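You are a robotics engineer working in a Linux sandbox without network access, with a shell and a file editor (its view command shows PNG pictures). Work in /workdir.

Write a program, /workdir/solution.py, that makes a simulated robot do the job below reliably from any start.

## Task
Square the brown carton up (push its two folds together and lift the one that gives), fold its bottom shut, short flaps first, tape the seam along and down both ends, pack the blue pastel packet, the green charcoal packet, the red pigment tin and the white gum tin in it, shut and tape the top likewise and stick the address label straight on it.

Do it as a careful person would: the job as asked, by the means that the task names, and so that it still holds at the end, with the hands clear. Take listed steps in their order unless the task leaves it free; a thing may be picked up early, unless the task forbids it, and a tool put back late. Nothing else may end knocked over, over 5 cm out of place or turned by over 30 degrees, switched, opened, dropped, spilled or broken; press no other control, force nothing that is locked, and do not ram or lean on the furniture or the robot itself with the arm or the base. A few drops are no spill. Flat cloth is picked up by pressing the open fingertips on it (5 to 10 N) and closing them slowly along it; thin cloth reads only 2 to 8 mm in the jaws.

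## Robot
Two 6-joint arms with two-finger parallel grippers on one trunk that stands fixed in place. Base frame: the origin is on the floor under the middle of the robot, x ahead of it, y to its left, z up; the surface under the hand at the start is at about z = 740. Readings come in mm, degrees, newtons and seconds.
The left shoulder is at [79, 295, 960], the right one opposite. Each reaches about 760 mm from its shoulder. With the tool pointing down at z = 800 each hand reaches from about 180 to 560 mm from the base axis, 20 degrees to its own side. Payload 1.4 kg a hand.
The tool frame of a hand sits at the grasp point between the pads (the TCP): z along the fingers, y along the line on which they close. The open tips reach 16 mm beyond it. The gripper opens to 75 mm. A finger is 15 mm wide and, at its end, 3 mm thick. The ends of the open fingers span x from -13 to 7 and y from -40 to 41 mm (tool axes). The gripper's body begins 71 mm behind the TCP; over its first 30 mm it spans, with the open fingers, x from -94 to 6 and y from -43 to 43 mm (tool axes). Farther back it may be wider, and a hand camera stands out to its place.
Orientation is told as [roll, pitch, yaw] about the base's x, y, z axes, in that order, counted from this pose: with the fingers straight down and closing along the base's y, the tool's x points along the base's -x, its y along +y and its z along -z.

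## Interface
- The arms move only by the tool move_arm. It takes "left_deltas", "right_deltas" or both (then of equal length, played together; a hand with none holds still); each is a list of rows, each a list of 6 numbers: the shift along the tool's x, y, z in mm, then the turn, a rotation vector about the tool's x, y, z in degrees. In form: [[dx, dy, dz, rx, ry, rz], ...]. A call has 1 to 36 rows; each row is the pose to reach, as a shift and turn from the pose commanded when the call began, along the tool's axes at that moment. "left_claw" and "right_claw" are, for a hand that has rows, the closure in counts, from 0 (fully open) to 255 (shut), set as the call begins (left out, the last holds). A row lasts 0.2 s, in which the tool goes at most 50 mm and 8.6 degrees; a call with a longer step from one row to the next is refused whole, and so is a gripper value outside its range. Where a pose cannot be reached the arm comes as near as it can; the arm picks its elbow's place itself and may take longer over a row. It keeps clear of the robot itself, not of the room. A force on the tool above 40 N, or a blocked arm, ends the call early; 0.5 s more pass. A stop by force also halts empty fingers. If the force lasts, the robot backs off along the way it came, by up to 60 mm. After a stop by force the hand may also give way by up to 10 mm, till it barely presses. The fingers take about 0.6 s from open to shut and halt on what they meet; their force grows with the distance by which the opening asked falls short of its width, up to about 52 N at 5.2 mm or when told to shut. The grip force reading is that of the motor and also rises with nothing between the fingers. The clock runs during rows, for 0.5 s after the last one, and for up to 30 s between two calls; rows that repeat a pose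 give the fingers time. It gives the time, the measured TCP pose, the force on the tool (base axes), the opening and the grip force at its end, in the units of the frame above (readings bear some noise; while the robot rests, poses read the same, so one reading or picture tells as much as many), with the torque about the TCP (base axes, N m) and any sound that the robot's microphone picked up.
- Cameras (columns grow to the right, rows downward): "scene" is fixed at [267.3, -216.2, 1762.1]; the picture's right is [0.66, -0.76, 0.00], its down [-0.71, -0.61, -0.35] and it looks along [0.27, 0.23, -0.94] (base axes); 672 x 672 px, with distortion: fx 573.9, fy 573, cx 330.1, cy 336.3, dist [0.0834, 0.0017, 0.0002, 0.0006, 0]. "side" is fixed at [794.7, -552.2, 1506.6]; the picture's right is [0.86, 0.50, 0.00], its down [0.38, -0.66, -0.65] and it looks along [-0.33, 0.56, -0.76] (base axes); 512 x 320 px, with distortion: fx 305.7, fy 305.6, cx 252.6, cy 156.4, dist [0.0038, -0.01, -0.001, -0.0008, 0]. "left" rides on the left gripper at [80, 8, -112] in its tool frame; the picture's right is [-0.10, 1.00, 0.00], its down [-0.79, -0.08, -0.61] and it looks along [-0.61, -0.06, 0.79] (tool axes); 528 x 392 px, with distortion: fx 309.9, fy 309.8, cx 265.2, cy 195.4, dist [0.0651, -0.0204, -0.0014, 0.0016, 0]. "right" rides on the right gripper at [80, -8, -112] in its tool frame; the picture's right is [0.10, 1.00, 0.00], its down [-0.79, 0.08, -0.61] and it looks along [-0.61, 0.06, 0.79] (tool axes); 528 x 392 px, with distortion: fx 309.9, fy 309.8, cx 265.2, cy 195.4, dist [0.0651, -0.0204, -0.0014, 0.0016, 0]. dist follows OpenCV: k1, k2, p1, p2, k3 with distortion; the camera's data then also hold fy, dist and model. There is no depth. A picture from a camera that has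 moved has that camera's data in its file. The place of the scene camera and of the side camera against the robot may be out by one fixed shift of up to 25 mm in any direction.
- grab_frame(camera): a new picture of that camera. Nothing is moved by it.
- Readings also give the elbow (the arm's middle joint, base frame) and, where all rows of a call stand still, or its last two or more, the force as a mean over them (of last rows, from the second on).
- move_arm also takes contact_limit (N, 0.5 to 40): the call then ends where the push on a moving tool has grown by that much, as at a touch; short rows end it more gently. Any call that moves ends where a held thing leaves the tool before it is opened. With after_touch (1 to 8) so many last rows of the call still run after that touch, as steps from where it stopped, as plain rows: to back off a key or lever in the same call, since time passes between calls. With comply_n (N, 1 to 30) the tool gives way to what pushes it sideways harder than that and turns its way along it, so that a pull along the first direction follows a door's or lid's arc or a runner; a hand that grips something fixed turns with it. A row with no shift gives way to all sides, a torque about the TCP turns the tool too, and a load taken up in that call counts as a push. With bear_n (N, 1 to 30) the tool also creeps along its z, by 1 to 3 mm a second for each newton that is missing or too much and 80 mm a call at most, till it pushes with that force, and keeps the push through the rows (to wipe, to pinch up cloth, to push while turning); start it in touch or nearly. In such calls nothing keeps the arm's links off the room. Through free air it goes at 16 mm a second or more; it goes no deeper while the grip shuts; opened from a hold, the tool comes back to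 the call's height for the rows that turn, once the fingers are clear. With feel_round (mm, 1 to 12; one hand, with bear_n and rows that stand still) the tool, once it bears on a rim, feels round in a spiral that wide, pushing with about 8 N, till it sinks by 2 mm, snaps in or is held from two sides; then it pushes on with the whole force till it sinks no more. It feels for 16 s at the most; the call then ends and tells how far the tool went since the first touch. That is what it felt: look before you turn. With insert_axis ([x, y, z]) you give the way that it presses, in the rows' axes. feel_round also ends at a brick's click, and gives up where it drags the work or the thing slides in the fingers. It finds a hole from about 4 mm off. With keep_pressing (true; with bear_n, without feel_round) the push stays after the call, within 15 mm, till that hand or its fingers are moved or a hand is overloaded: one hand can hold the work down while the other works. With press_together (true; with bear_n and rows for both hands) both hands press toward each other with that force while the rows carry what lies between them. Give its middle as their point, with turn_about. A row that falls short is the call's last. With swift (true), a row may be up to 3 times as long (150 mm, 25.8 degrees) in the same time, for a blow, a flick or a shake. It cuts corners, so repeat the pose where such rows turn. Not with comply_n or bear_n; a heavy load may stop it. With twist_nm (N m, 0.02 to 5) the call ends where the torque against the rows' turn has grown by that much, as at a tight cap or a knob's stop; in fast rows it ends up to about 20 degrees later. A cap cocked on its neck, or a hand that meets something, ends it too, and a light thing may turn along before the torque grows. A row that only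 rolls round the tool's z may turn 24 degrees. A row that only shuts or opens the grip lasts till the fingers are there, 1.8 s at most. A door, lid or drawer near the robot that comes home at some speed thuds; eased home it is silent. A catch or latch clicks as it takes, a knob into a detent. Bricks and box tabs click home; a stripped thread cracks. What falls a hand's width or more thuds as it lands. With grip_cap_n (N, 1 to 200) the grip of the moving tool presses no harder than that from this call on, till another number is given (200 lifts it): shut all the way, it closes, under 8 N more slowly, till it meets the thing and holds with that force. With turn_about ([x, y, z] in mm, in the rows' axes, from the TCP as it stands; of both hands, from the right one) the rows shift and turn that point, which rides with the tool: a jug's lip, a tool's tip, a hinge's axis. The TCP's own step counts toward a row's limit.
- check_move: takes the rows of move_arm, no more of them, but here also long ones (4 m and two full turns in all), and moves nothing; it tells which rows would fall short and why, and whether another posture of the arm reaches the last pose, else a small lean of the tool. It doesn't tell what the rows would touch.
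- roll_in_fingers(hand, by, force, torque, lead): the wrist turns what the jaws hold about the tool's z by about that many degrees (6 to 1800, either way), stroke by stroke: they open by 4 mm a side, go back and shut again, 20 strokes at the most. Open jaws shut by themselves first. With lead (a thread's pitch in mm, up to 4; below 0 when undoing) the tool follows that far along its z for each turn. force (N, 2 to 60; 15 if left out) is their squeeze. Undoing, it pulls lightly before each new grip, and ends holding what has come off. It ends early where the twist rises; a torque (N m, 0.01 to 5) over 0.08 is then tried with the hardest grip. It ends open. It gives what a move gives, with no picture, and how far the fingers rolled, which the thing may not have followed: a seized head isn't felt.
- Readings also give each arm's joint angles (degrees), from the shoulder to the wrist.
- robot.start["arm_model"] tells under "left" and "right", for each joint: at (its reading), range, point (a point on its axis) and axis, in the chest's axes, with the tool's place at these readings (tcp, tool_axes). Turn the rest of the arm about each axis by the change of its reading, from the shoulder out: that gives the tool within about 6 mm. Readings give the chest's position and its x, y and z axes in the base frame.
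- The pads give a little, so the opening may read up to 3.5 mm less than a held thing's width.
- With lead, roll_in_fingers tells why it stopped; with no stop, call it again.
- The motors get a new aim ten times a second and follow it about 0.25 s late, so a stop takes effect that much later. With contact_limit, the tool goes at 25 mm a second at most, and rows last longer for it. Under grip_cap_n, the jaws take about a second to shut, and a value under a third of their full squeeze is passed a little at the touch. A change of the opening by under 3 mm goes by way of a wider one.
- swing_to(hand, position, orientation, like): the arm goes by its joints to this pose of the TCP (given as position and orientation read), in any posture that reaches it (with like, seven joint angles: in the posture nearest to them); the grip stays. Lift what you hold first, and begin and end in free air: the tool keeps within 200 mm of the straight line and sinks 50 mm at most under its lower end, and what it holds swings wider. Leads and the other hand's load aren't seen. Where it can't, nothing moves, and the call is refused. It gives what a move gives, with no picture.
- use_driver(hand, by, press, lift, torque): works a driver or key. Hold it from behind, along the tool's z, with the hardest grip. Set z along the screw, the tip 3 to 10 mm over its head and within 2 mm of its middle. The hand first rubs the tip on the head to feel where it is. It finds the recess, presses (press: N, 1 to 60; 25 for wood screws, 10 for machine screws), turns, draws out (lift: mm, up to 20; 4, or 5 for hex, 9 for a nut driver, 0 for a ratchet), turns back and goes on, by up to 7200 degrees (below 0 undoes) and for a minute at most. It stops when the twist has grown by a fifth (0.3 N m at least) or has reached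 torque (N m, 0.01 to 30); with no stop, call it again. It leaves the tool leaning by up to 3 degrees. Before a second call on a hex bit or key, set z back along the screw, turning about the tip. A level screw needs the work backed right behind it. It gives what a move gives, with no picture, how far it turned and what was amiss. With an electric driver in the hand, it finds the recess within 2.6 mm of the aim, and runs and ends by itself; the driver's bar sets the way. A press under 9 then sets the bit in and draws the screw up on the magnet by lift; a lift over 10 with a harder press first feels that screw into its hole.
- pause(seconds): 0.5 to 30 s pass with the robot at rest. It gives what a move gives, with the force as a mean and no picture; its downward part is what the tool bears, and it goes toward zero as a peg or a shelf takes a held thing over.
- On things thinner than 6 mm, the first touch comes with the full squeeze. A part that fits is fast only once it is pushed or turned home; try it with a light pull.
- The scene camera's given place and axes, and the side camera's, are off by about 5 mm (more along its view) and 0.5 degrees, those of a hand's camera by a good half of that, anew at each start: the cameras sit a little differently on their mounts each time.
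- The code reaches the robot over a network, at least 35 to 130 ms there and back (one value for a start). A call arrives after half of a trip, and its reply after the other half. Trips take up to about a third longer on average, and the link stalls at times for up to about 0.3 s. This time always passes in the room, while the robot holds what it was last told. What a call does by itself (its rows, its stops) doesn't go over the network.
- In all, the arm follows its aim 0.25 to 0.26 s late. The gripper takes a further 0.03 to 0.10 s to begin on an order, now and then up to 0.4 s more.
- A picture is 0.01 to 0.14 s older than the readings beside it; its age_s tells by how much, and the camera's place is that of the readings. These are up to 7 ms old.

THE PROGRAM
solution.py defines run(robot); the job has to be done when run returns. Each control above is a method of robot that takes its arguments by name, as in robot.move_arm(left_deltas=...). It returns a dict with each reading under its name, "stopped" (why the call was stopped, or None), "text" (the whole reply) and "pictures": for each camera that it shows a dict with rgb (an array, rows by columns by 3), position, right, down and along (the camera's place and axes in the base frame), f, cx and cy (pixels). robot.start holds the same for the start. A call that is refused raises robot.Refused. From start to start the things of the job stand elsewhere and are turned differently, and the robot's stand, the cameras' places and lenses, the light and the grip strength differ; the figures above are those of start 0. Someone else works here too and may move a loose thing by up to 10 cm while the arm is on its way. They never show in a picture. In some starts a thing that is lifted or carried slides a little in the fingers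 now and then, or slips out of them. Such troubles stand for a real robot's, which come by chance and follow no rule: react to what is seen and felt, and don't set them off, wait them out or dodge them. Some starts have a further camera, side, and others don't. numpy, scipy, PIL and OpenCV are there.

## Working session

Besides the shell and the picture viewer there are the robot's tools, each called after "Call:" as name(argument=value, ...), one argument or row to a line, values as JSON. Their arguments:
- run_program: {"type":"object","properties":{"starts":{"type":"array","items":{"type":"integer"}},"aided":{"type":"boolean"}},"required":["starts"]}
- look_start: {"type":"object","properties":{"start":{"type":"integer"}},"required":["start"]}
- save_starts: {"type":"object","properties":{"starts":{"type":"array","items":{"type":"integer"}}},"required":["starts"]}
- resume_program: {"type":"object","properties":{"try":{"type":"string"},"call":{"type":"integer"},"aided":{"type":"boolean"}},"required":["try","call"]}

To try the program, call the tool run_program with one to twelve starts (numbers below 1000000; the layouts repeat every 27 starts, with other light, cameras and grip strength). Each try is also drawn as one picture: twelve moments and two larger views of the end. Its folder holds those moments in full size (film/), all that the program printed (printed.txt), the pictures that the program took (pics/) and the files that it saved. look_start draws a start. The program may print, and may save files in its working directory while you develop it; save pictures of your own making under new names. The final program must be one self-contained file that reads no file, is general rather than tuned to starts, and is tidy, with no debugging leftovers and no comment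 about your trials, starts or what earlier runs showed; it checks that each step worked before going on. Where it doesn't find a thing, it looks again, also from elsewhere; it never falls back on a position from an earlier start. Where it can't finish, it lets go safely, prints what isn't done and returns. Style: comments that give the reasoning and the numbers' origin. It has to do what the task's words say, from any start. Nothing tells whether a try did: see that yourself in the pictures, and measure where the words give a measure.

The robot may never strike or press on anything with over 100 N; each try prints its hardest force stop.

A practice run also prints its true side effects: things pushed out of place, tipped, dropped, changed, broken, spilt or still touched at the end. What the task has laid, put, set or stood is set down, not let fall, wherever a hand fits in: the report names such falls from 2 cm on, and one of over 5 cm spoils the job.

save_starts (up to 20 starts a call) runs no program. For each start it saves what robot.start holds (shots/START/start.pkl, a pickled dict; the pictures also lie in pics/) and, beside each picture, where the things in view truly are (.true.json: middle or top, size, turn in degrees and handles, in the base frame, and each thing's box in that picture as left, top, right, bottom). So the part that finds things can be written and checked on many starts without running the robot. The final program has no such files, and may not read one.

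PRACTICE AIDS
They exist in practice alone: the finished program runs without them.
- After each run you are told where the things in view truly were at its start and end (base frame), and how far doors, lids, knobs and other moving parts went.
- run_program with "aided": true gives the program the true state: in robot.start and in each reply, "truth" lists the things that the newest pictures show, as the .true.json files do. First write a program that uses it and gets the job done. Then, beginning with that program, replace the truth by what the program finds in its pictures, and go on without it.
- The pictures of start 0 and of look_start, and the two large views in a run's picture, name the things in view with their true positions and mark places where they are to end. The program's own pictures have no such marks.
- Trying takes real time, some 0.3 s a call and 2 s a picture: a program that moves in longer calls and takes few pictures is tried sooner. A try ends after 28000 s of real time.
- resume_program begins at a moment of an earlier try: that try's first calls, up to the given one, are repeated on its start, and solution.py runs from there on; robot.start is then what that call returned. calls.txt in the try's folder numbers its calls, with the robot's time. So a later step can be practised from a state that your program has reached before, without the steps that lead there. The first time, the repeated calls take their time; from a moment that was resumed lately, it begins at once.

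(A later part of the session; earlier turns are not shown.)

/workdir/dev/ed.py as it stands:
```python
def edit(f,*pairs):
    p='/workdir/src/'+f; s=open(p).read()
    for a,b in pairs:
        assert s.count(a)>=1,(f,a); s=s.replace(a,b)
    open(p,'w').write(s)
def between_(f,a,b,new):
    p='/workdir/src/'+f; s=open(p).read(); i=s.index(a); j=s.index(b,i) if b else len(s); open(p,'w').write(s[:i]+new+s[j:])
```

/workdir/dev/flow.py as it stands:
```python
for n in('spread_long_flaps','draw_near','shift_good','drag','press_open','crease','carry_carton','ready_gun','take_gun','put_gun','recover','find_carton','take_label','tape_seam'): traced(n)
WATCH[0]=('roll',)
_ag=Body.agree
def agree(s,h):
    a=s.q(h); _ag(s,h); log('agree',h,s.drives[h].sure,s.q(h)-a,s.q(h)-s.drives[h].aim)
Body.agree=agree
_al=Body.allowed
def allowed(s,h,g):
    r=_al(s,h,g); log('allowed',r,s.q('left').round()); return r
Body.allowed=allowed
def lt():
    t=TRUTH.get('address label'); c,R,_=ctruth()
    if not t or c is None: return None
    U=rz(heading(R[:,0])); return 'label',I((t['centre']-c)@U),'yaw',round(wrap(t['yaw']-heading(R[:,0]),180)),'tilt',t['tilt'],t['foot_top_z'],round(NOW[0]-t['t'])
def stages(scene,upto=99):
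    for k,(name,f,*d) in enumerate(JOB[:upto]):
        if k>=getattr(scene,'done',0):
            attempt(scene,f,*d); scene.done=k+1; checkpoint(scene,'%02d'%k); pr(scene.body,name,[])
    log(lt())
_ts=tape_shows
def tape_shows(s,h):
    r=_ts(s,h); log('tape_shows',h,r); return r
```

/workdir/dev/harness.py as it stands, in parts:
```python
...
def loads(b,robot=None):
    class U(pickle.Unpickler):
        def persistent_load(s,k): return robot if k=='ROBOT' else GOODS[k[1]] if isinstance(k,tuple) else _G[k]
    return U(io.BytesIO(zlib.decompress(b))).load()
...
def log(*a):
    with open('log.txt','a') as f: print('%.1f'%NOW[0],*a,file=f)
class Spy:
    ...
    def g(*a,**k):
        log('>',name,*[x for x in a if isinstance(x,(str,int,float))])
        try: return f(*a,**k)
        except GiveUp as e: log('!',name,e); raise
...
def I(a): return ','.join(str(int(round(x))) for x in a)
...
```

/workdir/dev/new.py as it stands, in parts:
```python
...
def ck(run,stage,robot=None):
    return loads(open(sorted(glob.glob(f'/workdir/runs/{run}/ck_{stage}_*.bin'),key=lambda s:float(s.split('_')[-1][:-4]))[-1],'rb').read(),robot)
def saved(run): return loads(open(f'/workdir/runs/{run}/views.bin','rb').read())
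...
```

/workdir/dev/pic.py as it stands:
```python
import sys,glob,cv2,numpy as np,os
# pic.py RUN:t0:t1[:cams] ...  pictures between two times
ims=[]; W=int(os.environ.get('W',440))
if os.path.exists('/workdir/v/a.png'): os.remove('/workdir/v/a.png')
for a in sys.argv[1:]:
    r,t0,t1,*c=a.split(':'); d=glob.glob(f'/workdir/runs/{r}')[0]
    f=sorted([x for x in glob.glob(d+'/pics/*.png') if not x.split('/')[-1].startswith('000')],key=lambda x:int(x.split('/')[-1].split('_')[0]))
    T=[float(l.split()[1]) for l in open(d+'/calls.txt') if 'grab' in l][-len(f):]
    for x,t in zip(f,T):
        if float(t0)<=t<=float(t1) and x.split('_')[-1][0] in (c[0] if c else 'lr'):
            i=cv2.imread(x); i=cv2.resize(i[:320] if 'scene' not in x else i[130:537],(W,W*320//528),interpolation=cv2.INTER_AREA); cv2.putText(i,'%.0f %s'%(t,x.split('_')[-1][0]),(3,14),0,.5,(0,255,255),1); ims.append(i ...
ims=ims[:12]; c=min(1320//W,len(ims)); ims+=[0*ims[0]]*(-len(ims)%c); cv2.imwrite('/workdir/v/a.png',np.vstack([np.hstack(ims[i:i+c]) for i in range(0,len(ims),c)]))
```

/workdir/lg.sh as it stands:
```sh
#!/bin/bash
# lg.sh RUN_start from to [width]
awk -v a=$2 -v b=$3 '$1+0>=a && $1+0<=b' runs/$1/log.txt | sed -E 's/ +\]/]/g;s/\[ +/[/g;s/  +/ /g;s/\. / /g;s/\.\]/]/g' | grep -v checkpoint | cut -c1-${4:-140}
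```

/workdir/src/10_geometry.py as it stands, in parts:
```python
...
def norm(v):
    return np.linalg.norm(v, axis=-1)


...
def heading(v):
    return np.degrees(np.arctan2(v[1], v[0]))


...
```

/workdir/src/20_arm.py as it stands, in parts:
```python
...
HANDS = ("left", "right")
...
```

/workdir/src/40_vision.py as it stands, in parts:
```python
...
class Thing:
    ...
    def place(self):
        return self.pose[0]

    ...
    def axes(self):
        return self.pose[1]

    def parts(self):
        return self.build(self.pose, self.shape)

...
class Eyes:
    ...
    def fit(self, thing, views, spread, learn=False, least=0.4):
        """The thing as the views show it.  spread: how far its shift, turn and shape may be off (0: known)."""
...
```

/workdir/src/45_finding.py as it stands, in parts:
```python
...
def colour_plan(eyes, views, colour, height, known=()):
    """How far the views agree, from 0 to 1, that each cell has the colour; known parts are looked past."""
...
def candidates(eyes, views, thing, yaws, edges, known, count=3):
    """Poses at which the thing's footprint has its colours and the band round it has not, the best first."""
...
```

View /workdir/v/a.png

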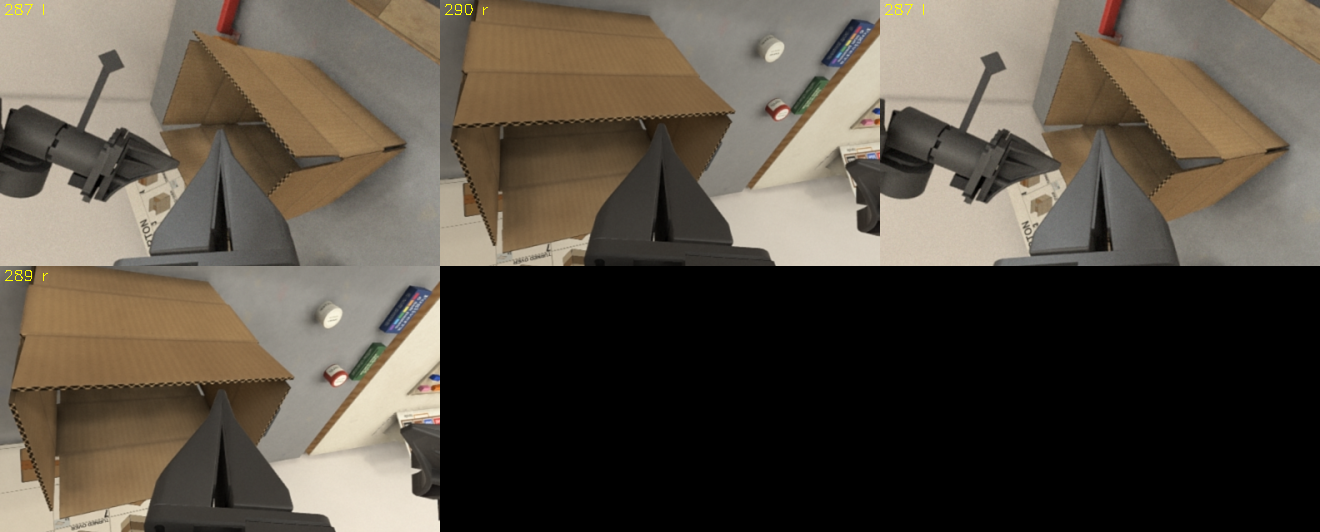

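```bash
cd /workdir; cat > dev/t31.py <<'E'
import glob,re,sys,numpy as np
rows=[]
for d in sorted(sum([glob.glob('/workdir/runs/%s_start*'%a) for a in sys.argv[1:]],[])):
    L=open(d+'/log.txt',errors='ignore').read().split('\n'); M=[l for l in open(d+'/moves.txt') if l.split()[1].startswith('crease<')]
    last=None
    for i,l in enumerate(L):
        m=re.match(r'(\S+) fit (\d+) share (\S+) \[.*\] \[(.*)\]\s*$',l)
        if m and len(m[4].split())==9 and (not last or last[0]!=m[1] or float(m[3])>last[1]): last=(m[1],float(m[3]),[float(x) for x in m[4].split()])
        if '> crease' in l:
            t=float(l.split()[0]); sh=last[2]
            mv=[x for x in M if t<float(x.split()[0])<t+60]; mv=[x for x in mv if float(x.split()[0])<float(mv[0].split()[0])+16]
            E=np.array([[list(map(int,e.split(','))) for e in re.findall(r' e (\S+)',x)] for x in mv])
            if not len(E): continue
            short=max(sh[6],sh[8])<70
            rows.append((short,sh[1]>45,sh[0],d[-11:],t,np.linalg.norm(E,axis=2).max(1).round().astype(int)[:9],E[:,:,2].max(),E[:4,:,2].min()))
for s in(1,0):
  for top in(0,1):
    R=[r for r in rows if r[0]==s and r[1]==top]; A=np.array([np.pad(r[5],(0,9-len(r[5]))) for r in R]); print('short' if s else 'long','top' if top else 'bottom',len(R),'median',np.median(A,0),'90%',np.percentile(A,90,0).round())
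    if s and not top: print(' '.join('%.1f:%d'%(r[2],r[6]) for r in sorted(R,key=lambda r:r[2])))
    for r in R:
        if r[5].max()>29: print('  ',*r[2:])
E
python dev/t31.py 074 078 081 082; grep -aA3 "> carry_carton" runs/082_start65/log.txt | head -5 | cut -c1-150
```

```text
short bottom 41 median [ 3. 12. 11. 11. 12. 12. 11.  7.  7.] 90% [ 5. 14. 16. 13. 17. 18. 16.  9.  9.]
80.0:49 82.9:7 83.6:8 84.3:4 84.7:5 84.9:8 84.9:39 85.1:5 85.2:2 85.3:1 85.3:0 85.5:0 85.7:1 85.8:1 85.9:1 86.0:2 86.3:4 86.6:1 86.8:1 86.9:5 86.9:1 87.1:7 87.2:1 87.4:5 87.5:12 87.5:1 87.6:0 87.7:1 87.7:-1 87.7:3 87.9:1 88.0:7 88.1:1 88.2:1 88.3:0 88.4:0 88.6:1 88.6:0 88.7:3 89.0:0 89.4:1
   87.5 074_start35 316.6 [ 4 15 26 24 20 18 39 24 16] 12 -14
   80.0 074_start51 290.7 [ 4  9 10 10 14 36 52  0] 49 -5
   87.1 082_start61 289.7 [ 4 15 31 37 35 19 41] 7 -14
   84.9 082_start65 253.1 [ 5 14 11 12 26 47] 39 -4
short top 38 median [ 3.  11.   9.5  7.5  7.  10.  12.   7.   7. ] 90% [ 4. 18. 28. 31.  9. 14. 14. 11. 11.]
   91.6 074_start32 853.2 [ 2 26 53 74  0] 38 -1
   92.4 074_start32 907.9 [ 3 26 52 74  0] 38 0
   92.3 074_start32 983.4 [ 4 26 53 74  0] 36 -2
   92.5 074_start32 1060.1 [ 3 26 53 75  0] 37 0
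long bottom 38 median [3.  6.5 7.  8.5 6.  9.  7.  7.  0. ] 90% [ 5.  9.  9. 10.  9. 14. 10.  9.  0.]
   84.4 074_start35 620.3 [ 3 25 25 22 18 19 37 13 14] 27 -14
long top 37 median [ 4.  7.  8.  7. 10. 12.  8.  8.  0.] 90% [ 5. 10. 12. 12. 13. 19. 10. 11.  0.]
307.9 > carry_carton
356.5 fit 2 share 0.50 [394.3 -91.6 876.5] -88.8 moved [-5.7  1.8  0. ] [ 88.7   0.    0.    0.    0.  -11.2  35.6 -12.   37.3]
356.5 fit 2 share 0.50 [399.1 -92.9 876.5] -88.6 moved [-28.4  15.    0. ] [ 88.5   0.    0.    0.    0.  -11.2  35.6 -12.   37.3]
359.8 fit 3 share 0.53 [395.3 -91.2 876.5] -88.6 moved [-4.7  2.3  0. ] [ 88.    0.    0.    0.    0.  -11.2  35.6 -12.   37.3]
--
```

```bash
cd /workdir; cat src/45_finding.py; sed -n '/^class Thing/,$p' src/30_shapes.py src/35_things.py | head -120
```

```text
# ---------------------------------------------------------------- finding things on the table

# The table as a plan of square cells; rows run along x, columns along y.
CELL = 4.0
PLAN = np.stack(np.meshgrid(np.arange(110, 950, CELL), np.arange(-760, 600, CELL), [0.0], indexing="ij"), -1)[:, :, 0]


def corners_of(part):
    return part.pose[0] + part.shape.corners @ part.pose[1].T


def outline_of(thing):
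    return np.vstack([corners_of(part) for part in thing.parts()])


def colour_plan(eyes, views, colour, height, known=()):
    """How far the views agree, from 0 to 1, that each cell has the colour; known parts are looked past."""
    total, count = 0, 0.5
    for view in views:
        camera = eyes.camera(view)
        covered = np.zeros(view.free.shape, np.float32)
        # What has no colour in the model, as the card at the back, can only be mistaken for something white.
        for part in (part for part in known if part.colour or colour == "white"):
            corners, depths = view.project(camera, corners_of(part))
            if depths.min() > 20:
                cv2.fillConvexPoly(covered, cv2.convexHull(corners.astype(np.int32)), 1)
        pixels, depth = view.project(camera, PLAN + height * Z)
        seen = view.shows(pixels, depth) & (view.sample(covered, pixels) == 0)
        total = total + seen * likeness(colour, view.sample(view.image, pixels))
        count = count + seen
    return (total / count).astype(np.float32)


def table_edges(eyes, views):
    """x of the table's front edge and y of its left one: where the plan turns grey along most of a line."""
    grey = colour_plan(eyes, views, "grey", TABLE)
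    xs, ys = PLAN[:, 0, 0], PLAN[0, :, 1]
    step = np.r_[-np.linspace(0.2, 1, 8), np.linspace(1, 0.2, 8)]
    front = xs[np.correlate(grey[xs < 500][:, np.abs(ys + 100) < 500].mean(1), step).argmax() + 8] - CELL / 2
    near = (xs > front + 20) & (xs < 540)
    return front, ys[ys > 350][np.correlate(grey[near][:, ys > 350].mean(0), step).argmin() + 8] - CELL / 2


def candidates(eyes, views, thing, yaws, edges, known, count=3):
    """Poses at which the thing's footprint has its colours and the band round it has not, the best first."""
    scores = np.zeros((len(yaws), *PLAN.shape[:2]), np.float32)
    for colour in sorted({part.colour for part in thing.parts()} - {None, "pale"}):
        pieces = [corners_of(part) - thing.place for part in thing.parts() if part.colour == colour]
        corners = np.vstack(pieces)
        # A white thing shows best by its lit top, the others by their sides.
        height = corners[:, 2].max() if colour == "white" else corners[:, 2].mean()
        plan = colour_plan(eyes, views, colour, thing.place[2] + height, known)
        # The floor tells nothing: it is as brown as a carton that juts out over it.
        plan[(PLAN[..., 0] < edges[0]) | (PLAN[..., 1] > edges[1])] = 0.5 * (colour == "brown")
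        half = int(norm(corners).max() / CELL) + 6
        for score, yaw in zip(scores, yaws):
            inside = np.zeros((2 * half + 1,) * 2, np.float32)
            for piece in pieces:
                cells = (piece @ rz(yaw).T)[:, 1::-1] / CELL + half
                cv2.fillConvexPoly(inside, cv2.convexHull((16 * cells).astype(np.int32)), 1, shift=4)
            band = cv2.dilate(inside, np.ones((9, 9))) - inside
            score += cv2.filter2D(plan, -1, inside / inside.sum() - band / band.sum(), borderType=cv2.BORDER_REPLICATE)
    for _ in range(count):
        k, i, j = np.unravel_index(scores.argmax(), scores.shape)
        yield Thing(thing.build, (PLAN[i, j] + thing.place[2] * Z, rz(yaws[k]) @ thing.axes), thing.shape), scores.max()
        scores[:, norm(PLAN - PLAN[i, j]) < 40] = -1
```

```bash
cd /workdir; awk '$1>1005&&$1<1062' runs/082_start56/moves.txt | cut -c1-130; ./lg.sh 082_start56 1005 1062 150; grep -aE "take_gun|put_gun|checkpoint|recover" runs/082_start56/log.txt | tr '\n' ';'; W=330 python dev/pic.py 082_start56:1005:1062
```

```text
1010.7 crease<fold_flaps L 535,-5,926 e 3,-4,5 F -2,3,2 ft -8,2,-2 o 0 g 12 lag 11 q3 55; R 432,-123,921 e 2,0,0 F -3,-2,2 ft 4,1,
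1013.0 travel<look L 378,148,963 e 2,-1,-1 F 0,1,0 ft 4,-2,2 o 0 g 11 lag 11 q3 75;
1015.5 travel<look R 265,-10,1040 e 3,3,3 F -2,-3,4 ft 0,0,-2 o 0 g 40 lag 9 q3 101;
1021.8 travel<take_gun R 505,-568,817 e -3,-3,-3 F 0,0,2 ft -6,4,0 o 62 g 0 lag 7 q3 49;
1022.9 take_gun<fetch_gun R 511,-560,795 e 2,4,-1 F 1,0,-3 ft 0,0,2 o 62 g 0 lag 14 q3 52;
1023.9 settle<take_gun R 509,-563,793 e 0,1,-3 F -1,0,3 ft 7,-5,-2 o 62 g 0 lag 21 q3 53;
1024.8 settle<take_gun R 511,-565,801 e 2,-1,6 F -1,0,3 ft 0,0,-2 o 62 g 0 lag 19 q3 52;
1025.8 settle<take_gun R 507,-567,791 e -2,-3,-4 F 0,-1,-1 ft 0,0,1 o 62 g 0 lag 16 q3 53;
1027.4 take_gun<fetch_gun R 505,-566,747 e -4,-2,-3 F 0,-1,-2 ft 0,0,2 o 62 g 0 lag 17 q3 57;
1029.4 grip<take_gun R 506,-567,747 e -3,-3,-3 F 0,-1,-2 ft 0,1,4 o 22 g 52 lag 17 q3 57;
1031.1 take_gun<fetch_gun R 670,-468,769 e -3,-5,-14 F -2,-1,2 ft -1,-1,-8 o 22 g 52 lag 52 q3 55;
1032.7 fetch_gun<tape_seam R 671,-470,829 e -2,-7,-10 F -2,-1,1 ft 0,0,-7 o 22 g 53 lag 47 q3 48;
1036.1 travel<tape_seam R 602,-224,978 e 0,0,0 F -1,0,-2 ft -6,3,-2 o 0 g 38 lag 0 q3 58;
1037.0 draw_back<recover L 375,154,962 e -1,2,-1 F 0,1,1 ft 5,-1,1 o 0 g 12 lag 8 q3 76; R 633,-416,957 e -5,-3,-12 F 0,1,0 ft -3,
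1038.8 grip<draw_back L 375,154,961 e -1,2,-1 F 0,1,2 ft 1,0,1 o 15 g 0 lag 9 q3 76;
1040.2 grip<draw_back R 633,-416,957 e -5,-3,-12 F 0,1,0 ft -3,2,0 o 15 g 0 lag 8 q3 58;
1042.5 draw_back<recover L 350,164,1032 e 0,2,0 F 0,1,1 ft 3,0,3 o 15 g 0 lag 8 q3 80; R 609,-416,1069 e 3,-10,-11 F 0,0,0 ft 6,-3
1044.0 grip<recover R 609,-416,1069 e 3,-10,-12 F 0,0,0 ft 4,-2,2 o 74 g 0 lag 22 q3 59;
1049.3 travel<hunt L 274,560,1081 e 1,1,-1 F -1,0,2 ft 3,2,4 o 15 g 0 lag 6 q3 95;
1054.4 travel<look R 515,-364,910 e 0,0,-1 F -1,-1,0 ft 1,1,2 o 74 g 0 lag 6 q3 84;
1060.1 travel<look R 469,-318,927 e 0,0,0 F 0,0,1 ft 2,0,0 o 74 g 0 lag 4 q3 135;
1015.5 fit 2 share 0.75 [482.5 -61.6 794] -42.6 moved [1 0.4 0] [92.5 90 90 90 90 57.6 95 51.6 104.8]
1015.5 fit 2 share 0.67 [482.6 -60.8 794] -42.7 moved [1.2 1.2 0] [92.3 90 90 90 90 8.3 94.6 51.8 104.6]
1015.5 fit 2 share 0.60 [482.1 -61.8 794] -42.6 moved [0.6 0.2 0] [92.6 90 90 90 90 59 95.5 35.5 105.5]
1015.5 fit 2 share 0.62 [481.6 -61.9 794] -42.7 moved [0.2 0 0] [92.3 90 90 90 90 48.5 94.8 9.8 99.5]
1015.5 fold the long top flaps | c 484,-63,792 hd -42 up 0,100,0 bbf=90 btf=49.3 fbf=90 ftf=53.3 lbf=89.7 ltf=99.2 lw=87.7 rtf=98.5
1015.5 > tape_seam
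1015.5 > take_gun
1021.8 fit 1 share 0.74 [673.5 -463 769] 41.6 moved [1.2 0.7 0] 
1036.1 STOP stopped in row 14 (right hand): the held thing left the tool; the commanded pose is now the measured one [] [array([18., 24., 0., 76., 81.
1036.1 ! tape_seam a move through free air was stopped
1036.1 > recover
1044.8 agree left True [-0.1 0 0 0.2 -0.1 -0.1] [-0.2 0.1 -0.1 0.4 0.7 0.8]
1050.3 agree right True [0.1 -2.6 3.3 -0.6 -0.1 -0.2] [-0.2 -0.2 0.3 2.6 2.5 2.1]
1054.4 fit 1 share 0.00 [702 64 769] -55.0 moved [0 0 0] 
1054.4 fit 1 share 0.00 [718 108 769] -55.0 moved [0 0 0] 
1054.4 fit 1 share 0.00 [606 -148 769] -60.0 moved [0 0 0] 
1060.1 fit 2 share 0.74 [759.5 -401.1 769] 61.7 moved [-18.5 2.9 0] 
1060.1 > tape_seam
1060.1 > ready_gun
1060.1 ! ready_gun no posture was found to move the gun
1060.1 ! tape_seam no posture was found to move the gun
1060.1 > recover
62.5 == checkpoint 00;148.9 > recover;180.4 == checkpoint 01;259.0 == checkpoint 02;287.1 == checkpoint 03;354.4 == checkpoint 04;421.8 == checkpoint 05;421.8 > take_gun;439.8 > put_gun;449.9 > take_gun;548.0 > put_gun;584.8 == checkpoint 06;669.0 == checkpoint 07;708.3 == checkpoint 08;745.1 == checkpoint 09;785.7 == checkpoint 10;826.3 == checkpoint 11;912.0 == checkpoint 12;976.1 > recover;1015.5 == checkpoint 13;1015.5 > take_gun;1036.1 > recover;1060.1 > recover;1067.0 > recover;1073.3 > recover;
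```

View /workdir/v/a.png

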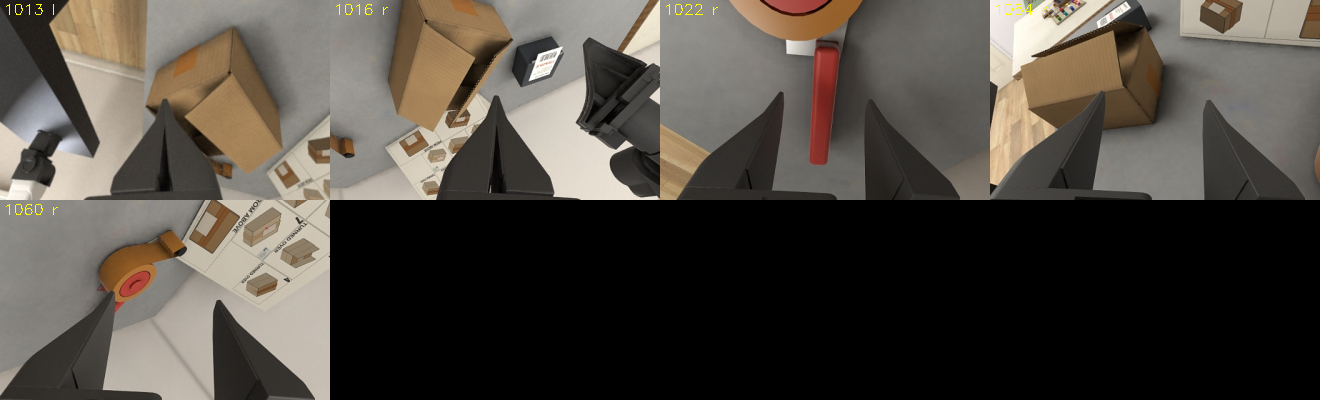

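```bash
cd /workdir; python - <<'E'
exec(open('/workdir/dev/ed.py').read())
edit('45_finding.py',('''        # A white thing shows best by its lit top, the others by their sides.
        height = corners[:, 2].max() if colour == "white" else corners[:, 2].mean()
        plan = colour_plan(eyes, views, colour, thing.place[2] + height, known)
''','''        # A white thing shows best by its lit top, the others by their sides.
        # At any one height, a tall thing also covers what lies before or behind it.
        low, high = thing.place[2] + np.sort(corners[:, 2])[[0, -1]]
        heights = [high] if colour == "white" else [low + 15, high - 30] if high - low > 90 else [(low + high) / 2]
        plan = np.min([colour_plan(eyes, views, colour, height, known) for height in heights], 0)
'''))
E
git -C /workdir status 2>/dev/null | head -1; cat > dev/t32.py <<'E'
exec(open('/workdir/dev/new.py').read())
for run,t0,t1 in(('082_start61',320,400),('082_start61',430,500),('082_start65',278,310),('074_start35',420,515),('074_start51',330,420),('075_start51',330,435),('076_start51',430,550),('081_start42',875,904)):
    V,T=saved(run); V=[(v[0],loads(v[2])) for v in V if t0<v[0]<t1 and 'find_carton' in v[1]]
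    s=ck(run,'00'); 
    for n in(2,4,8):
        if n>len(V): continue
        v,err,cov,things=V[n-1][1]; s.things=things; s.eyes.cov=cov
        for h in HANDS: s.eyes.arms[h].errors=err[h]
        views=[x[1][0] for x in V[:n]]; g=things['carton']; t=time.time(); o=[]
        for c,score in candidates(s.eyes,views,g,np.arange(-88,89,8),s.edges,s.parts('carton'),2):
            f=s.eyes.fit(c,views,np.r_[20,20,0,0,0,8,10,np.zeros(4),np.full(4,15)]); o.append('%s %d sc %.2f -> %s %d c %d sh %.2f'%(I(c.place[:2]),heading(c.axes[:,0]),score,I(f.place[:2]),heading(f.axes[:,0]),f.shape[0],f.share))
        print(run,n,'guess',I(g.place),*o,'%.1fs'%(time.time()-t),sep=' | ')
    print('   truth at end',T['brown carton inside top']['centre'],T['brown carton']['yaw'])
E
python dev/t32.py; grep -n "def fit" -A62 src/40_vision.py
```

```text
082_start61 | 2 | guess | 390,-139,876 | 458,-240 -48 sc 0.13 -> 458,-240 -48 c 87 sh 0.00 | 282,-300 -88 sc 0.13 -> 282,-300 -88 c 87 sh 0.00 | 0.7s
082_start61 | 4 | guess | 390,-139,876 | 450,-232 -48 sc 0.13 -> 450,-232 -48 c 87 sh 0.00 | 318,-360 -48 sc 0.12 -> 317,-355 -48 c 87 sh 0.54 | 2.0s
254:    def fit(self, thing, views, spread, learn=False, least=0.4):
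255-        """The thing as the views show it.  spread: how far its shift, turn and shape may be off (0: known)."""
256-        spread = np.asarray(spread, float)
257-        free = np.eye(len(spread))[spread > 0]
258-        n, m = len(ERRORS), len(free)
259-        prior = np.r_[self.arms["left"].errors, self.arms["right"].errors, np.zeros(m)]
260-        information = block_diag(np.linalg.inv(self.cov), np.diag(spread[spread > 0] ** -2))
261-        jitter = np.diag(np.r_[JITTER, np.zeros(m)] ** 2)
262-
263-        def model(x):
264-            return [part for part in thing.changed(x @ free).parts() if part.colour]
265-
266-        def expected(view, z):
267-            own = n * HANDS.index(view.hand)
268-            trials = z[own:own + n] + 0.01 * np.eye(n + 1, n, -1)
269-            places, axes = self.arms[view.hand].camera(view.q, trials, view.load)
270-            T = np.zeros((6 + m, len(z)))
271-            T[:6, own:own + n] = pose_step((places[0], axes[0]), (places[1:], axes[1:])).T / 0.01
272-            T[6:, 2 * n:] = np.eye(m)
273-            return (places[0], axes[0]), T
274-
275-        def solve(matches, z):
276-            H, g = information.copy(), information @ (prior - z)
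277-            for k, match in matches.items():
278-                camera, T = expected(views[k], z)
279-                miss = np.r_[pose_step(match.camera, camera), z[2 * n:] - match.x]
280-                soften = np.linalg.inv(np.eye(6 + m) + match.H @ jitter)
281-                H += T.T @ soften @ match.H @ T
282-                g += T.T @ soften @ (match.g - match.H @ miss)
283-            cov = np.linalg.inv(H)
284-            return z + cov @ g, cov
285-
286-        # Each view is matched with the help of those before it, then again with the help of all the others.
287-        # Any of the first few may lead, in case the leading one locks on to something else.
288-        best = None
289-        for lead in range(min(3, len(views))):
290-            matches, z, tried = {}, prior, {}
291-            for k in [*np.roll(range(len(views)), -lead)] * min(2, len(views)):
292-                matches.pop(k, None)
293-                z, cov = solve(matches, z)
294-                camera, T = expected(views[k], z)
295-                match = tried[k] = match_view(views[k], model, camera, z[2 * n:], T @ cov @ T.T + jitter)
296-                if match and match.share > least:
297-                    matches[k] = match
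298-                    z = solve(matches, z)[0]
299-            votes = [match.points[1] for match in tried.values() if match]
300-            share = np.concatenate(votes).mean() if matches else 0.0
301-            if best is None or share > best[0]:
302-                best = share, sum(map(len, votes)), solve(matches, z)
303-            if len(matches) == len(votes) and share > least + 0.2:
304-                break
305-        share, count, (z, cov) = best
306-        found = thing.changed(z[2 * n:] @ free)
307-        found.share, found.support = share, (share - 1 / 3) * count
308-        if learn and share > least + 0.15:
309-            self.arms["left"].errors, self.arms["right"].errors, self.cov = z[:n], z[n:2 * n], cov[:2 * n, :2 * n]
310-        return foundTraceback (most recent call last):
  File "/workdir/dev/t32.py", line 13, in <module>
    print('   truth at end',T['brown carton inside top']['centre'],T['brown carton']['yaw'])
                            ~^^^^^^^^^^^^^^^^^^^^^^^^^^^
KeyError: 'brown carton inside top'
```

```bash
cd /workdir; wc -l src/*; cat mk.sh; cat src/80_folding.py
```

```text
    12 src/00_head.py
    96 src/10_geometry.py
   161 src/20_arm.py
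    42 src/30_shapes.py
    77 src/35_things.py
   310 src/40_vision.py
    70 src/45_finding.py
   383 src/50_motion.py
    67 src/55_choosing.py
   227 src/60_scene.py
    66 src/65_places.py
   239 src/70_goods.py
   179 src/75_opening.py
   195 src/80_folding.py
   129 src/85_gun.py
   190 src/87_taping.py
    75 src/90_packing.py
   176 src/92_label.py
   147 src/95_run.py
  2841 total
#!/bin/bash
# mk.sh 'main body' [RUN:stage...]
b="$1"; shift; (cat dev/flow.py; printf 'def main(scene):\n    s=scene; %s\n' "$b") > dev/x.py; python build.py dev/x.py "$@"


# ---------------------------------------------------------------- moving and folding the standing carton

# How far from the middle of an end wall the fingertips may press: 13 mm are left to its edges.
TIP_FIELD = vec(WIDTH, HEIGHT) / 2 - 13
# How far from the walls they begin and end.
STAND_OFF = 22
# With all its flaps open the carton is so floppy that shut fingertips, pushed together, would fold it flat again.
# Opened so far, the two fingertips of each hand keep its end walls square.
SQUARING_JAWS = 60


def floppy(carton):
    return carton.shape[1:].max() < 60


def carrying_ways(scene, poses, opening=0):
    """Places and orientations of the fingertips that go through the poses with the end walls."""
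    thing, ways = scene.things["carton"], {}
    rooms = [Room(scene.parts("carton") + thing.build(pose, thing.shape)) for pose in poses]
    # The carton can swing on the fingertips as on a spindle, and would topple on if it landed rolled too far.
    # So the hands roll only 72 % of the way, and they press where it hangs at that angle by its own weight.
    rolls = np.degrees(np.arccos(np.clip([pose[1][2] @ poses[0][1][2] for pose in poses], -1, 1)))
    frames = [pose[1] @ about(0, 0.28 * roll) for pose, roll in zip(poses, rolls)]
    volumes = [(part.shape.half.prod(), corners_of(part).mean(0)) for part in thing.parts()]
    centre = (np.average([middle for _, middle in volumes], 0, [volume for volume, _ in volumes]) - thing.place) @ thing.axes
    levels = (centre + np.outer(np.arange(50, -1, -2) * (rolls[-1] > 45), frames[-1][2]))[:, 1:]
    level = levels[np.argmax((np.abs(levels) < TIP_FIELD).all(1))]
    for hand in HANDS:
        choices = cone(-SIDE[hand] * X, 70)
        own, score = flat_on(choices, X) if opening else choices
        places = [pose[0] + pose[1] @ vec(SIDE[hand] * (LENGTH / 2 + BOARD + 4), *level) for pose in poses]
        worst = np.zeros(len(own))
        for k, gap in [(0, STAND_OFF), (-1, STAND_OFF), *[(k, 0) for k in range(len(poses))]]:
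            able = np.isfinite(worst)
            worst[able] = np.minimum(worst[able], ease(scene.body.arms[hand], places[k] + SIDE[hand] * gap * frames[k][:, 0],
                                                       frames[k] @ own[able], rooms[k], opening, touching=True))
        k = best_of(score + worst, f"press on the carton's {hand} end")
        ways[hand] = [(place, frame @ own[k]) for place, frame in zip(places, frames)]
    return ways


def carry_carton(scene, poses, squeeze=6):
    """Take the carton through the poses, its end walls pressed between the hands."""
    body, thing = scene.body, scene.things["carton"]
    opening = SQUARING_JAWS * floppy(thing)
    ways = carrying_ways(scene, poses, opening)

    def at(k, gap=0, push=0):
        inward = {hand: -SIDE[hand] * poses[k][1][:, 0] for hand in HANDS}
        return {hand: Goal(ways[hand][k][0] - gap * inward[hand], ways[hand][k][1], push * inward[hand]) for hand in HANDS}

    def follow(*stages, **options):
        body.move({hand: [stage[hand] for stage in stages] for hand in HANDS}, **options)

    body.travel(at(0, STAND_OFF), scene.room(), dict.fromkeys(HANDS, opening))
    scene.carton_doubts = [thing, Thing(thing.build, poses[-1], thing.shape)]
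    body.settle(*HANDS)
    follow(at(0, 6), at(0), at(0, 0, squeeze), rows=3)
    follow(*[at(k, 0, squeeze) for k in range(1, len(poses))], step=10, rows=3)
    scene.things["carton"] = scene.carton_doubts[-1]
    follow(at(-1), at(-1, 8), at(-1, STAND_OFF), rows=3)


def sliding_poses(thing, spot):
    axes = rz(heading(spot[1][:, 0]) - heading(thing.axes[:, 0])) @ thing.axes
    return list(zip(*poses_between(thing.pose, (vec(*spot[0][:2], thing.place[2]), axes), 4)))


def slide_to(scene, spot, within):
    """See that the standing carton is square and at the spot, to within so many mm at its ends."""
    for _ in range(3):
        thing = scene.things["carton"]
        poses, skewed = sliding_poses(thing, spot), floppy(thing) and abs(thing.shape[CORNER] - 89) > 5
        if norm(carried(poses[0], FOOTPRINT) - carried(poses[-1], FOOTPRINT)).max() < within and not skewed:
            return
        carry_carton(scene, poses)
        see_carton(scene, flaps=0)


def quarter_turn(thing, spot):
    """Poses in which the carton is lifted just clear of the table, rolled away from the robot, and set down at the spot."""
    corners = carried(inverse(thing.pose), outline_of(thing))
    # It is held still till it has stopped swinging, and then rolled down forward on its edge, which would jam if pushed.
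    rolls, clear = vec((0, 0), *[(roll, 20) for roll in range(0, 61, 15)], *[(70, 15)] * 4, (80, 8), (90, 0)).T
    axes = rz(rolls / 90 * wrap(heading(spot[1][:, 0]) - heading(thing.axes[:, 0]))) @ thing.axes @ about(0, -rolls)
    places = (thing.place + np.outer(ramp(rolls, 0, 70), spot[0] - thing.place)
              - np.outer(np.interp(rolls, [0, 70, 90], [0, 25, 0]), spot[1][:, 1]))
    return list(zip(np.c_[places[:, :2], TABLE + clear - (axes @ corners.T)[:, 2].min(1)], axes))


# How a pair of flaps is creased: which flap each hand takes, and at some of its angles the fingertips' distance
# from the hinge, the hand's lean, how far it may stray from that, and the push that such board needs.
# A crease springs back by over a third, so the short flaps go right in to the wall to lie level afterward.
Creasing = namedtuple("Creasing", "flaps angles radii leans spreads pushes")
SHORT = Creasing({"left": 3, "right": 1}, *vec((0, 64, 35, 45, 1.5), (25, 64, 35, 45, 2), (50, 64, 32, 45, 2.6),
                                               (75, 63, 28, 45, 3.1), (100, 61, 25, 40, 3.7), (125, 58, 20, 30, 4.2),
                                               (150, 58, 12, 22, 4.8), (162, 58, 8, 22, 5)).T)
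# On an upright flap the fingertips sink toward the hinge and lose their leverage, so they begin high on the long ones.
LONG = Creasing({"left": 2, "right": 0}, *vec((0, 71, 45, 70, 2), (15, 71, 45, 70, 4), (30, 70, 45, 70, 6.5),
                                              (45, 67, 45, 70, 7.5), (60, 64, 45, 70, 8), (75, 64, 45, 70, 8.5),
                                              (90, 64, 45, 70, 9)).T)


def folded(thing, creasing, angles):
    shape = thing.shape.copy()
    shape[TOP][list(creasing.flaps.values())] = angles
    return Thing(thing.build, thing.pose, shape)


def spreading_ways(scene, hand, k):
    """The best orientations for a hand to come down inside a long flap and bend it outward, their ease, and the goals."""
    thing, arm, goals = scene.things["carton"], scene.body.arms[hand], []
    choices, score = cone(-Z + 0.8 * SIDE[hand] * Y, 60)
    for angle, gap, up, push in ((0, 24, 45, 0), (0, 24, 0, 0), (0, 0, 0, 1), (-14, 0, 0, 3), (-27, 0, 0, 5)):
        frame = folded(thing, LONG, angle).parts()[3 * k + 2].pose
        goals.append(Goal(carried(frame, vec(0, 6 + gap, 63 + up))[0], None, -push * frame[1][:, 1]))
        able, room = np.isfinite(score), Room(scene.parts("carton") + folded(thing, LONG, angle - 4 - 5 * bool(push)).parts())
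        score[able] += ease(arm, goals[-1].place, choices[able], room, touching=True) / 2
    best = np.argsort(-score)[:400:4]
    return choices[best], score[best], goals


def spread_long_flaps(scene):
    """Bend both long flaps a little outward: leaning in by a mere 2 degrees, their ends bar the short flaps' way."""
    body, thing = scene.body, scene.things["carton"]
    options, merits = [[spreading_ways(scene, hand, k) for hand, k in zip(HANDS, ks)] for ks in ((0, 2), (2, 0))], []
    for left, right in options:
        balls = [arm.balls(arm.joints(goals[1].place, axes)[0], 0) for arm, (axes, _, goals) in zip(body.arms.values(), (left, right))]
        apart = ball_gap((balls[0][0][:, None], balls[0][1]), balls[1])
        merits.append(left[1][:, None] + right[1] + np.where(apart > 30, np.minimum(apart / 15, 5), -np.inf))
    option, *picks = best_of(merits, "spread the long flaps")
    ways = {hand: [goal._replace(axes=axes[pick]) for goal in goals]
            for hand, (axes, _, goals), pick in zip(HANDS, options[option], picks)}
    body.travel({hand: goals[0] for hand, goals in ways.items()}, scene.room(), dict.fromkeys(HANDS, 0))
    body.settle(*HANDS)
    scene.carton_doubts = [folded(thing, LONG, -10)]
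    body.move({hand: [goals[k] for k in (1, 2, 3, 4, 4, 2, 1, 0)] for hand, goals in ways.items()}, step=12, rows=3)
    scene.things["carton"] = scene.carton_doubts[0]
    see_carton(scene, flaps=6)


def folding_ways(scene, creasing):
    """For each hand the places, orientations and pushing directions of its fingertips on its flap."""
    thing, ways = scene.things["carton"], {}
    for hand, k in creasing.flaps.items():
        frames = [folded(thing, creasing, angle).parts()[3 * k + 2].pose for angle in creasing.angles]
        inward = thing.parts()[3 * k].pose[1][:, 1]
        places = [frame[0] + frame[1] @ vec(0, -7, radius) for frame, radius in zip(frames, creasing.radii)]
        # The fingers may lie along the flap that they bend, so it is reckoned a little further on.
        rooms = [Room([*scene.parts("carton"), *folded(thing, creasing, angle + 6).parts(), fence(thing.place, inward)])
                 for angle in creasing.angles]
        cones = [cone(cs(lean)[1] * inward - cs(lean)[0] * Z, spread) for lean, spread in zip(creasing.leans, creasing.spreads)]
        # From each place the hand must also be able to stand off.
        arm, pushing = scene.body.arms[hand], [frame[1][:, 1] for frame in frames]
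        cones = [(axes, liking + np.minimum(arm.joints(place - 25 * way, axes)[1] - 6, 0) / 4)
                 for (axes, liking), place, way in zip(cones, places, pushing)]
        ways[hand] = list(zip(places, steer(arm, places, rooms, cones), pushing))
    return ways


def crease(scene, creasing):
    """Bend two opposite flaps at once, so that the two pushes cancel, and hold them till the creases have set."""
    body, thing, ways = scene.body, scene.things["carton"], folding_ways(scene, creasing)
    angles, pushes = creasing.angles, creasing.pushes

    def at(hand, k, push=0, gap=0):
        place, axes, inward = ways[hand][k]
        return Goal(place - gap * inward, axes, push * inward)

    # A flap may lean outward, or be bent part of the way already.
    folds = {hand: thing.shape[TOP][k] for hand, k in creasing.flaps.items()}
    firsts = {hand: max(0, np.searchsorted(angles, fold) - 1) for hand, fold in folds.items()}
    body.travel({hand: at(hand, k, gap=20 + 1.2 * max(0, -folds[hand])) for hand, k in firsts.items()},
                scene.room(), dict.fromkeys(HANDS, 0))
    body.settle(*HANDS)
    rest, last = 0.62 * angles[-1], len(angles) - 1
    scene.carton_doubts = [folded(thing, creasing, pair) for pair in product(np.arange(rest, 0, -47), repeat=2)]
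    body.move({hand: at(hand, k, gap=5) for hand, k in firsts.items()}, rows=3)
    extra, first = 0, min(firsts.values())
    for stage in range(first + 1, last + 2):
        # A flap that is further on than the other is pressed at once, to keep the carton from sliding.
        ks = {hand: min(max(stage, k + 2 * (k > first)), last) for hand, k in firsts.items()}
        body.move({hand: at(hand, k, pushes[k] + extra) for hand, k in ks.items()}, rows=4)
        # The stiffness of the board is not known beforehand: what the hands lag behind is made up for.
        lags = np.array([ways[hand][k][0] - body.pose(hand)[0] for hand, k in ks.items()])
        if norm(lags).mean() > 32:
            raise GiveUp("the flaps do not give")
        extra += np.clip(0.15 * np.mean([lag @ ways[hand][k][2] for lag, (hand, k) in zip(lags, ks.items())]), -2, 2)
    body.wait(5)
    back = [k for k in range(last)[::-1] if angles[k] > rest - 30]
    body.move({hand: [*[at(hand, k, 0.4 * pushes[k] * (angles[k] > rest + 10), 4) for k in back], at(hand, back[-1], gap=25)]
               for hand in HANDS}, rows=3)
    scene.things["carton"] = scene.carton_doubts[0]
```

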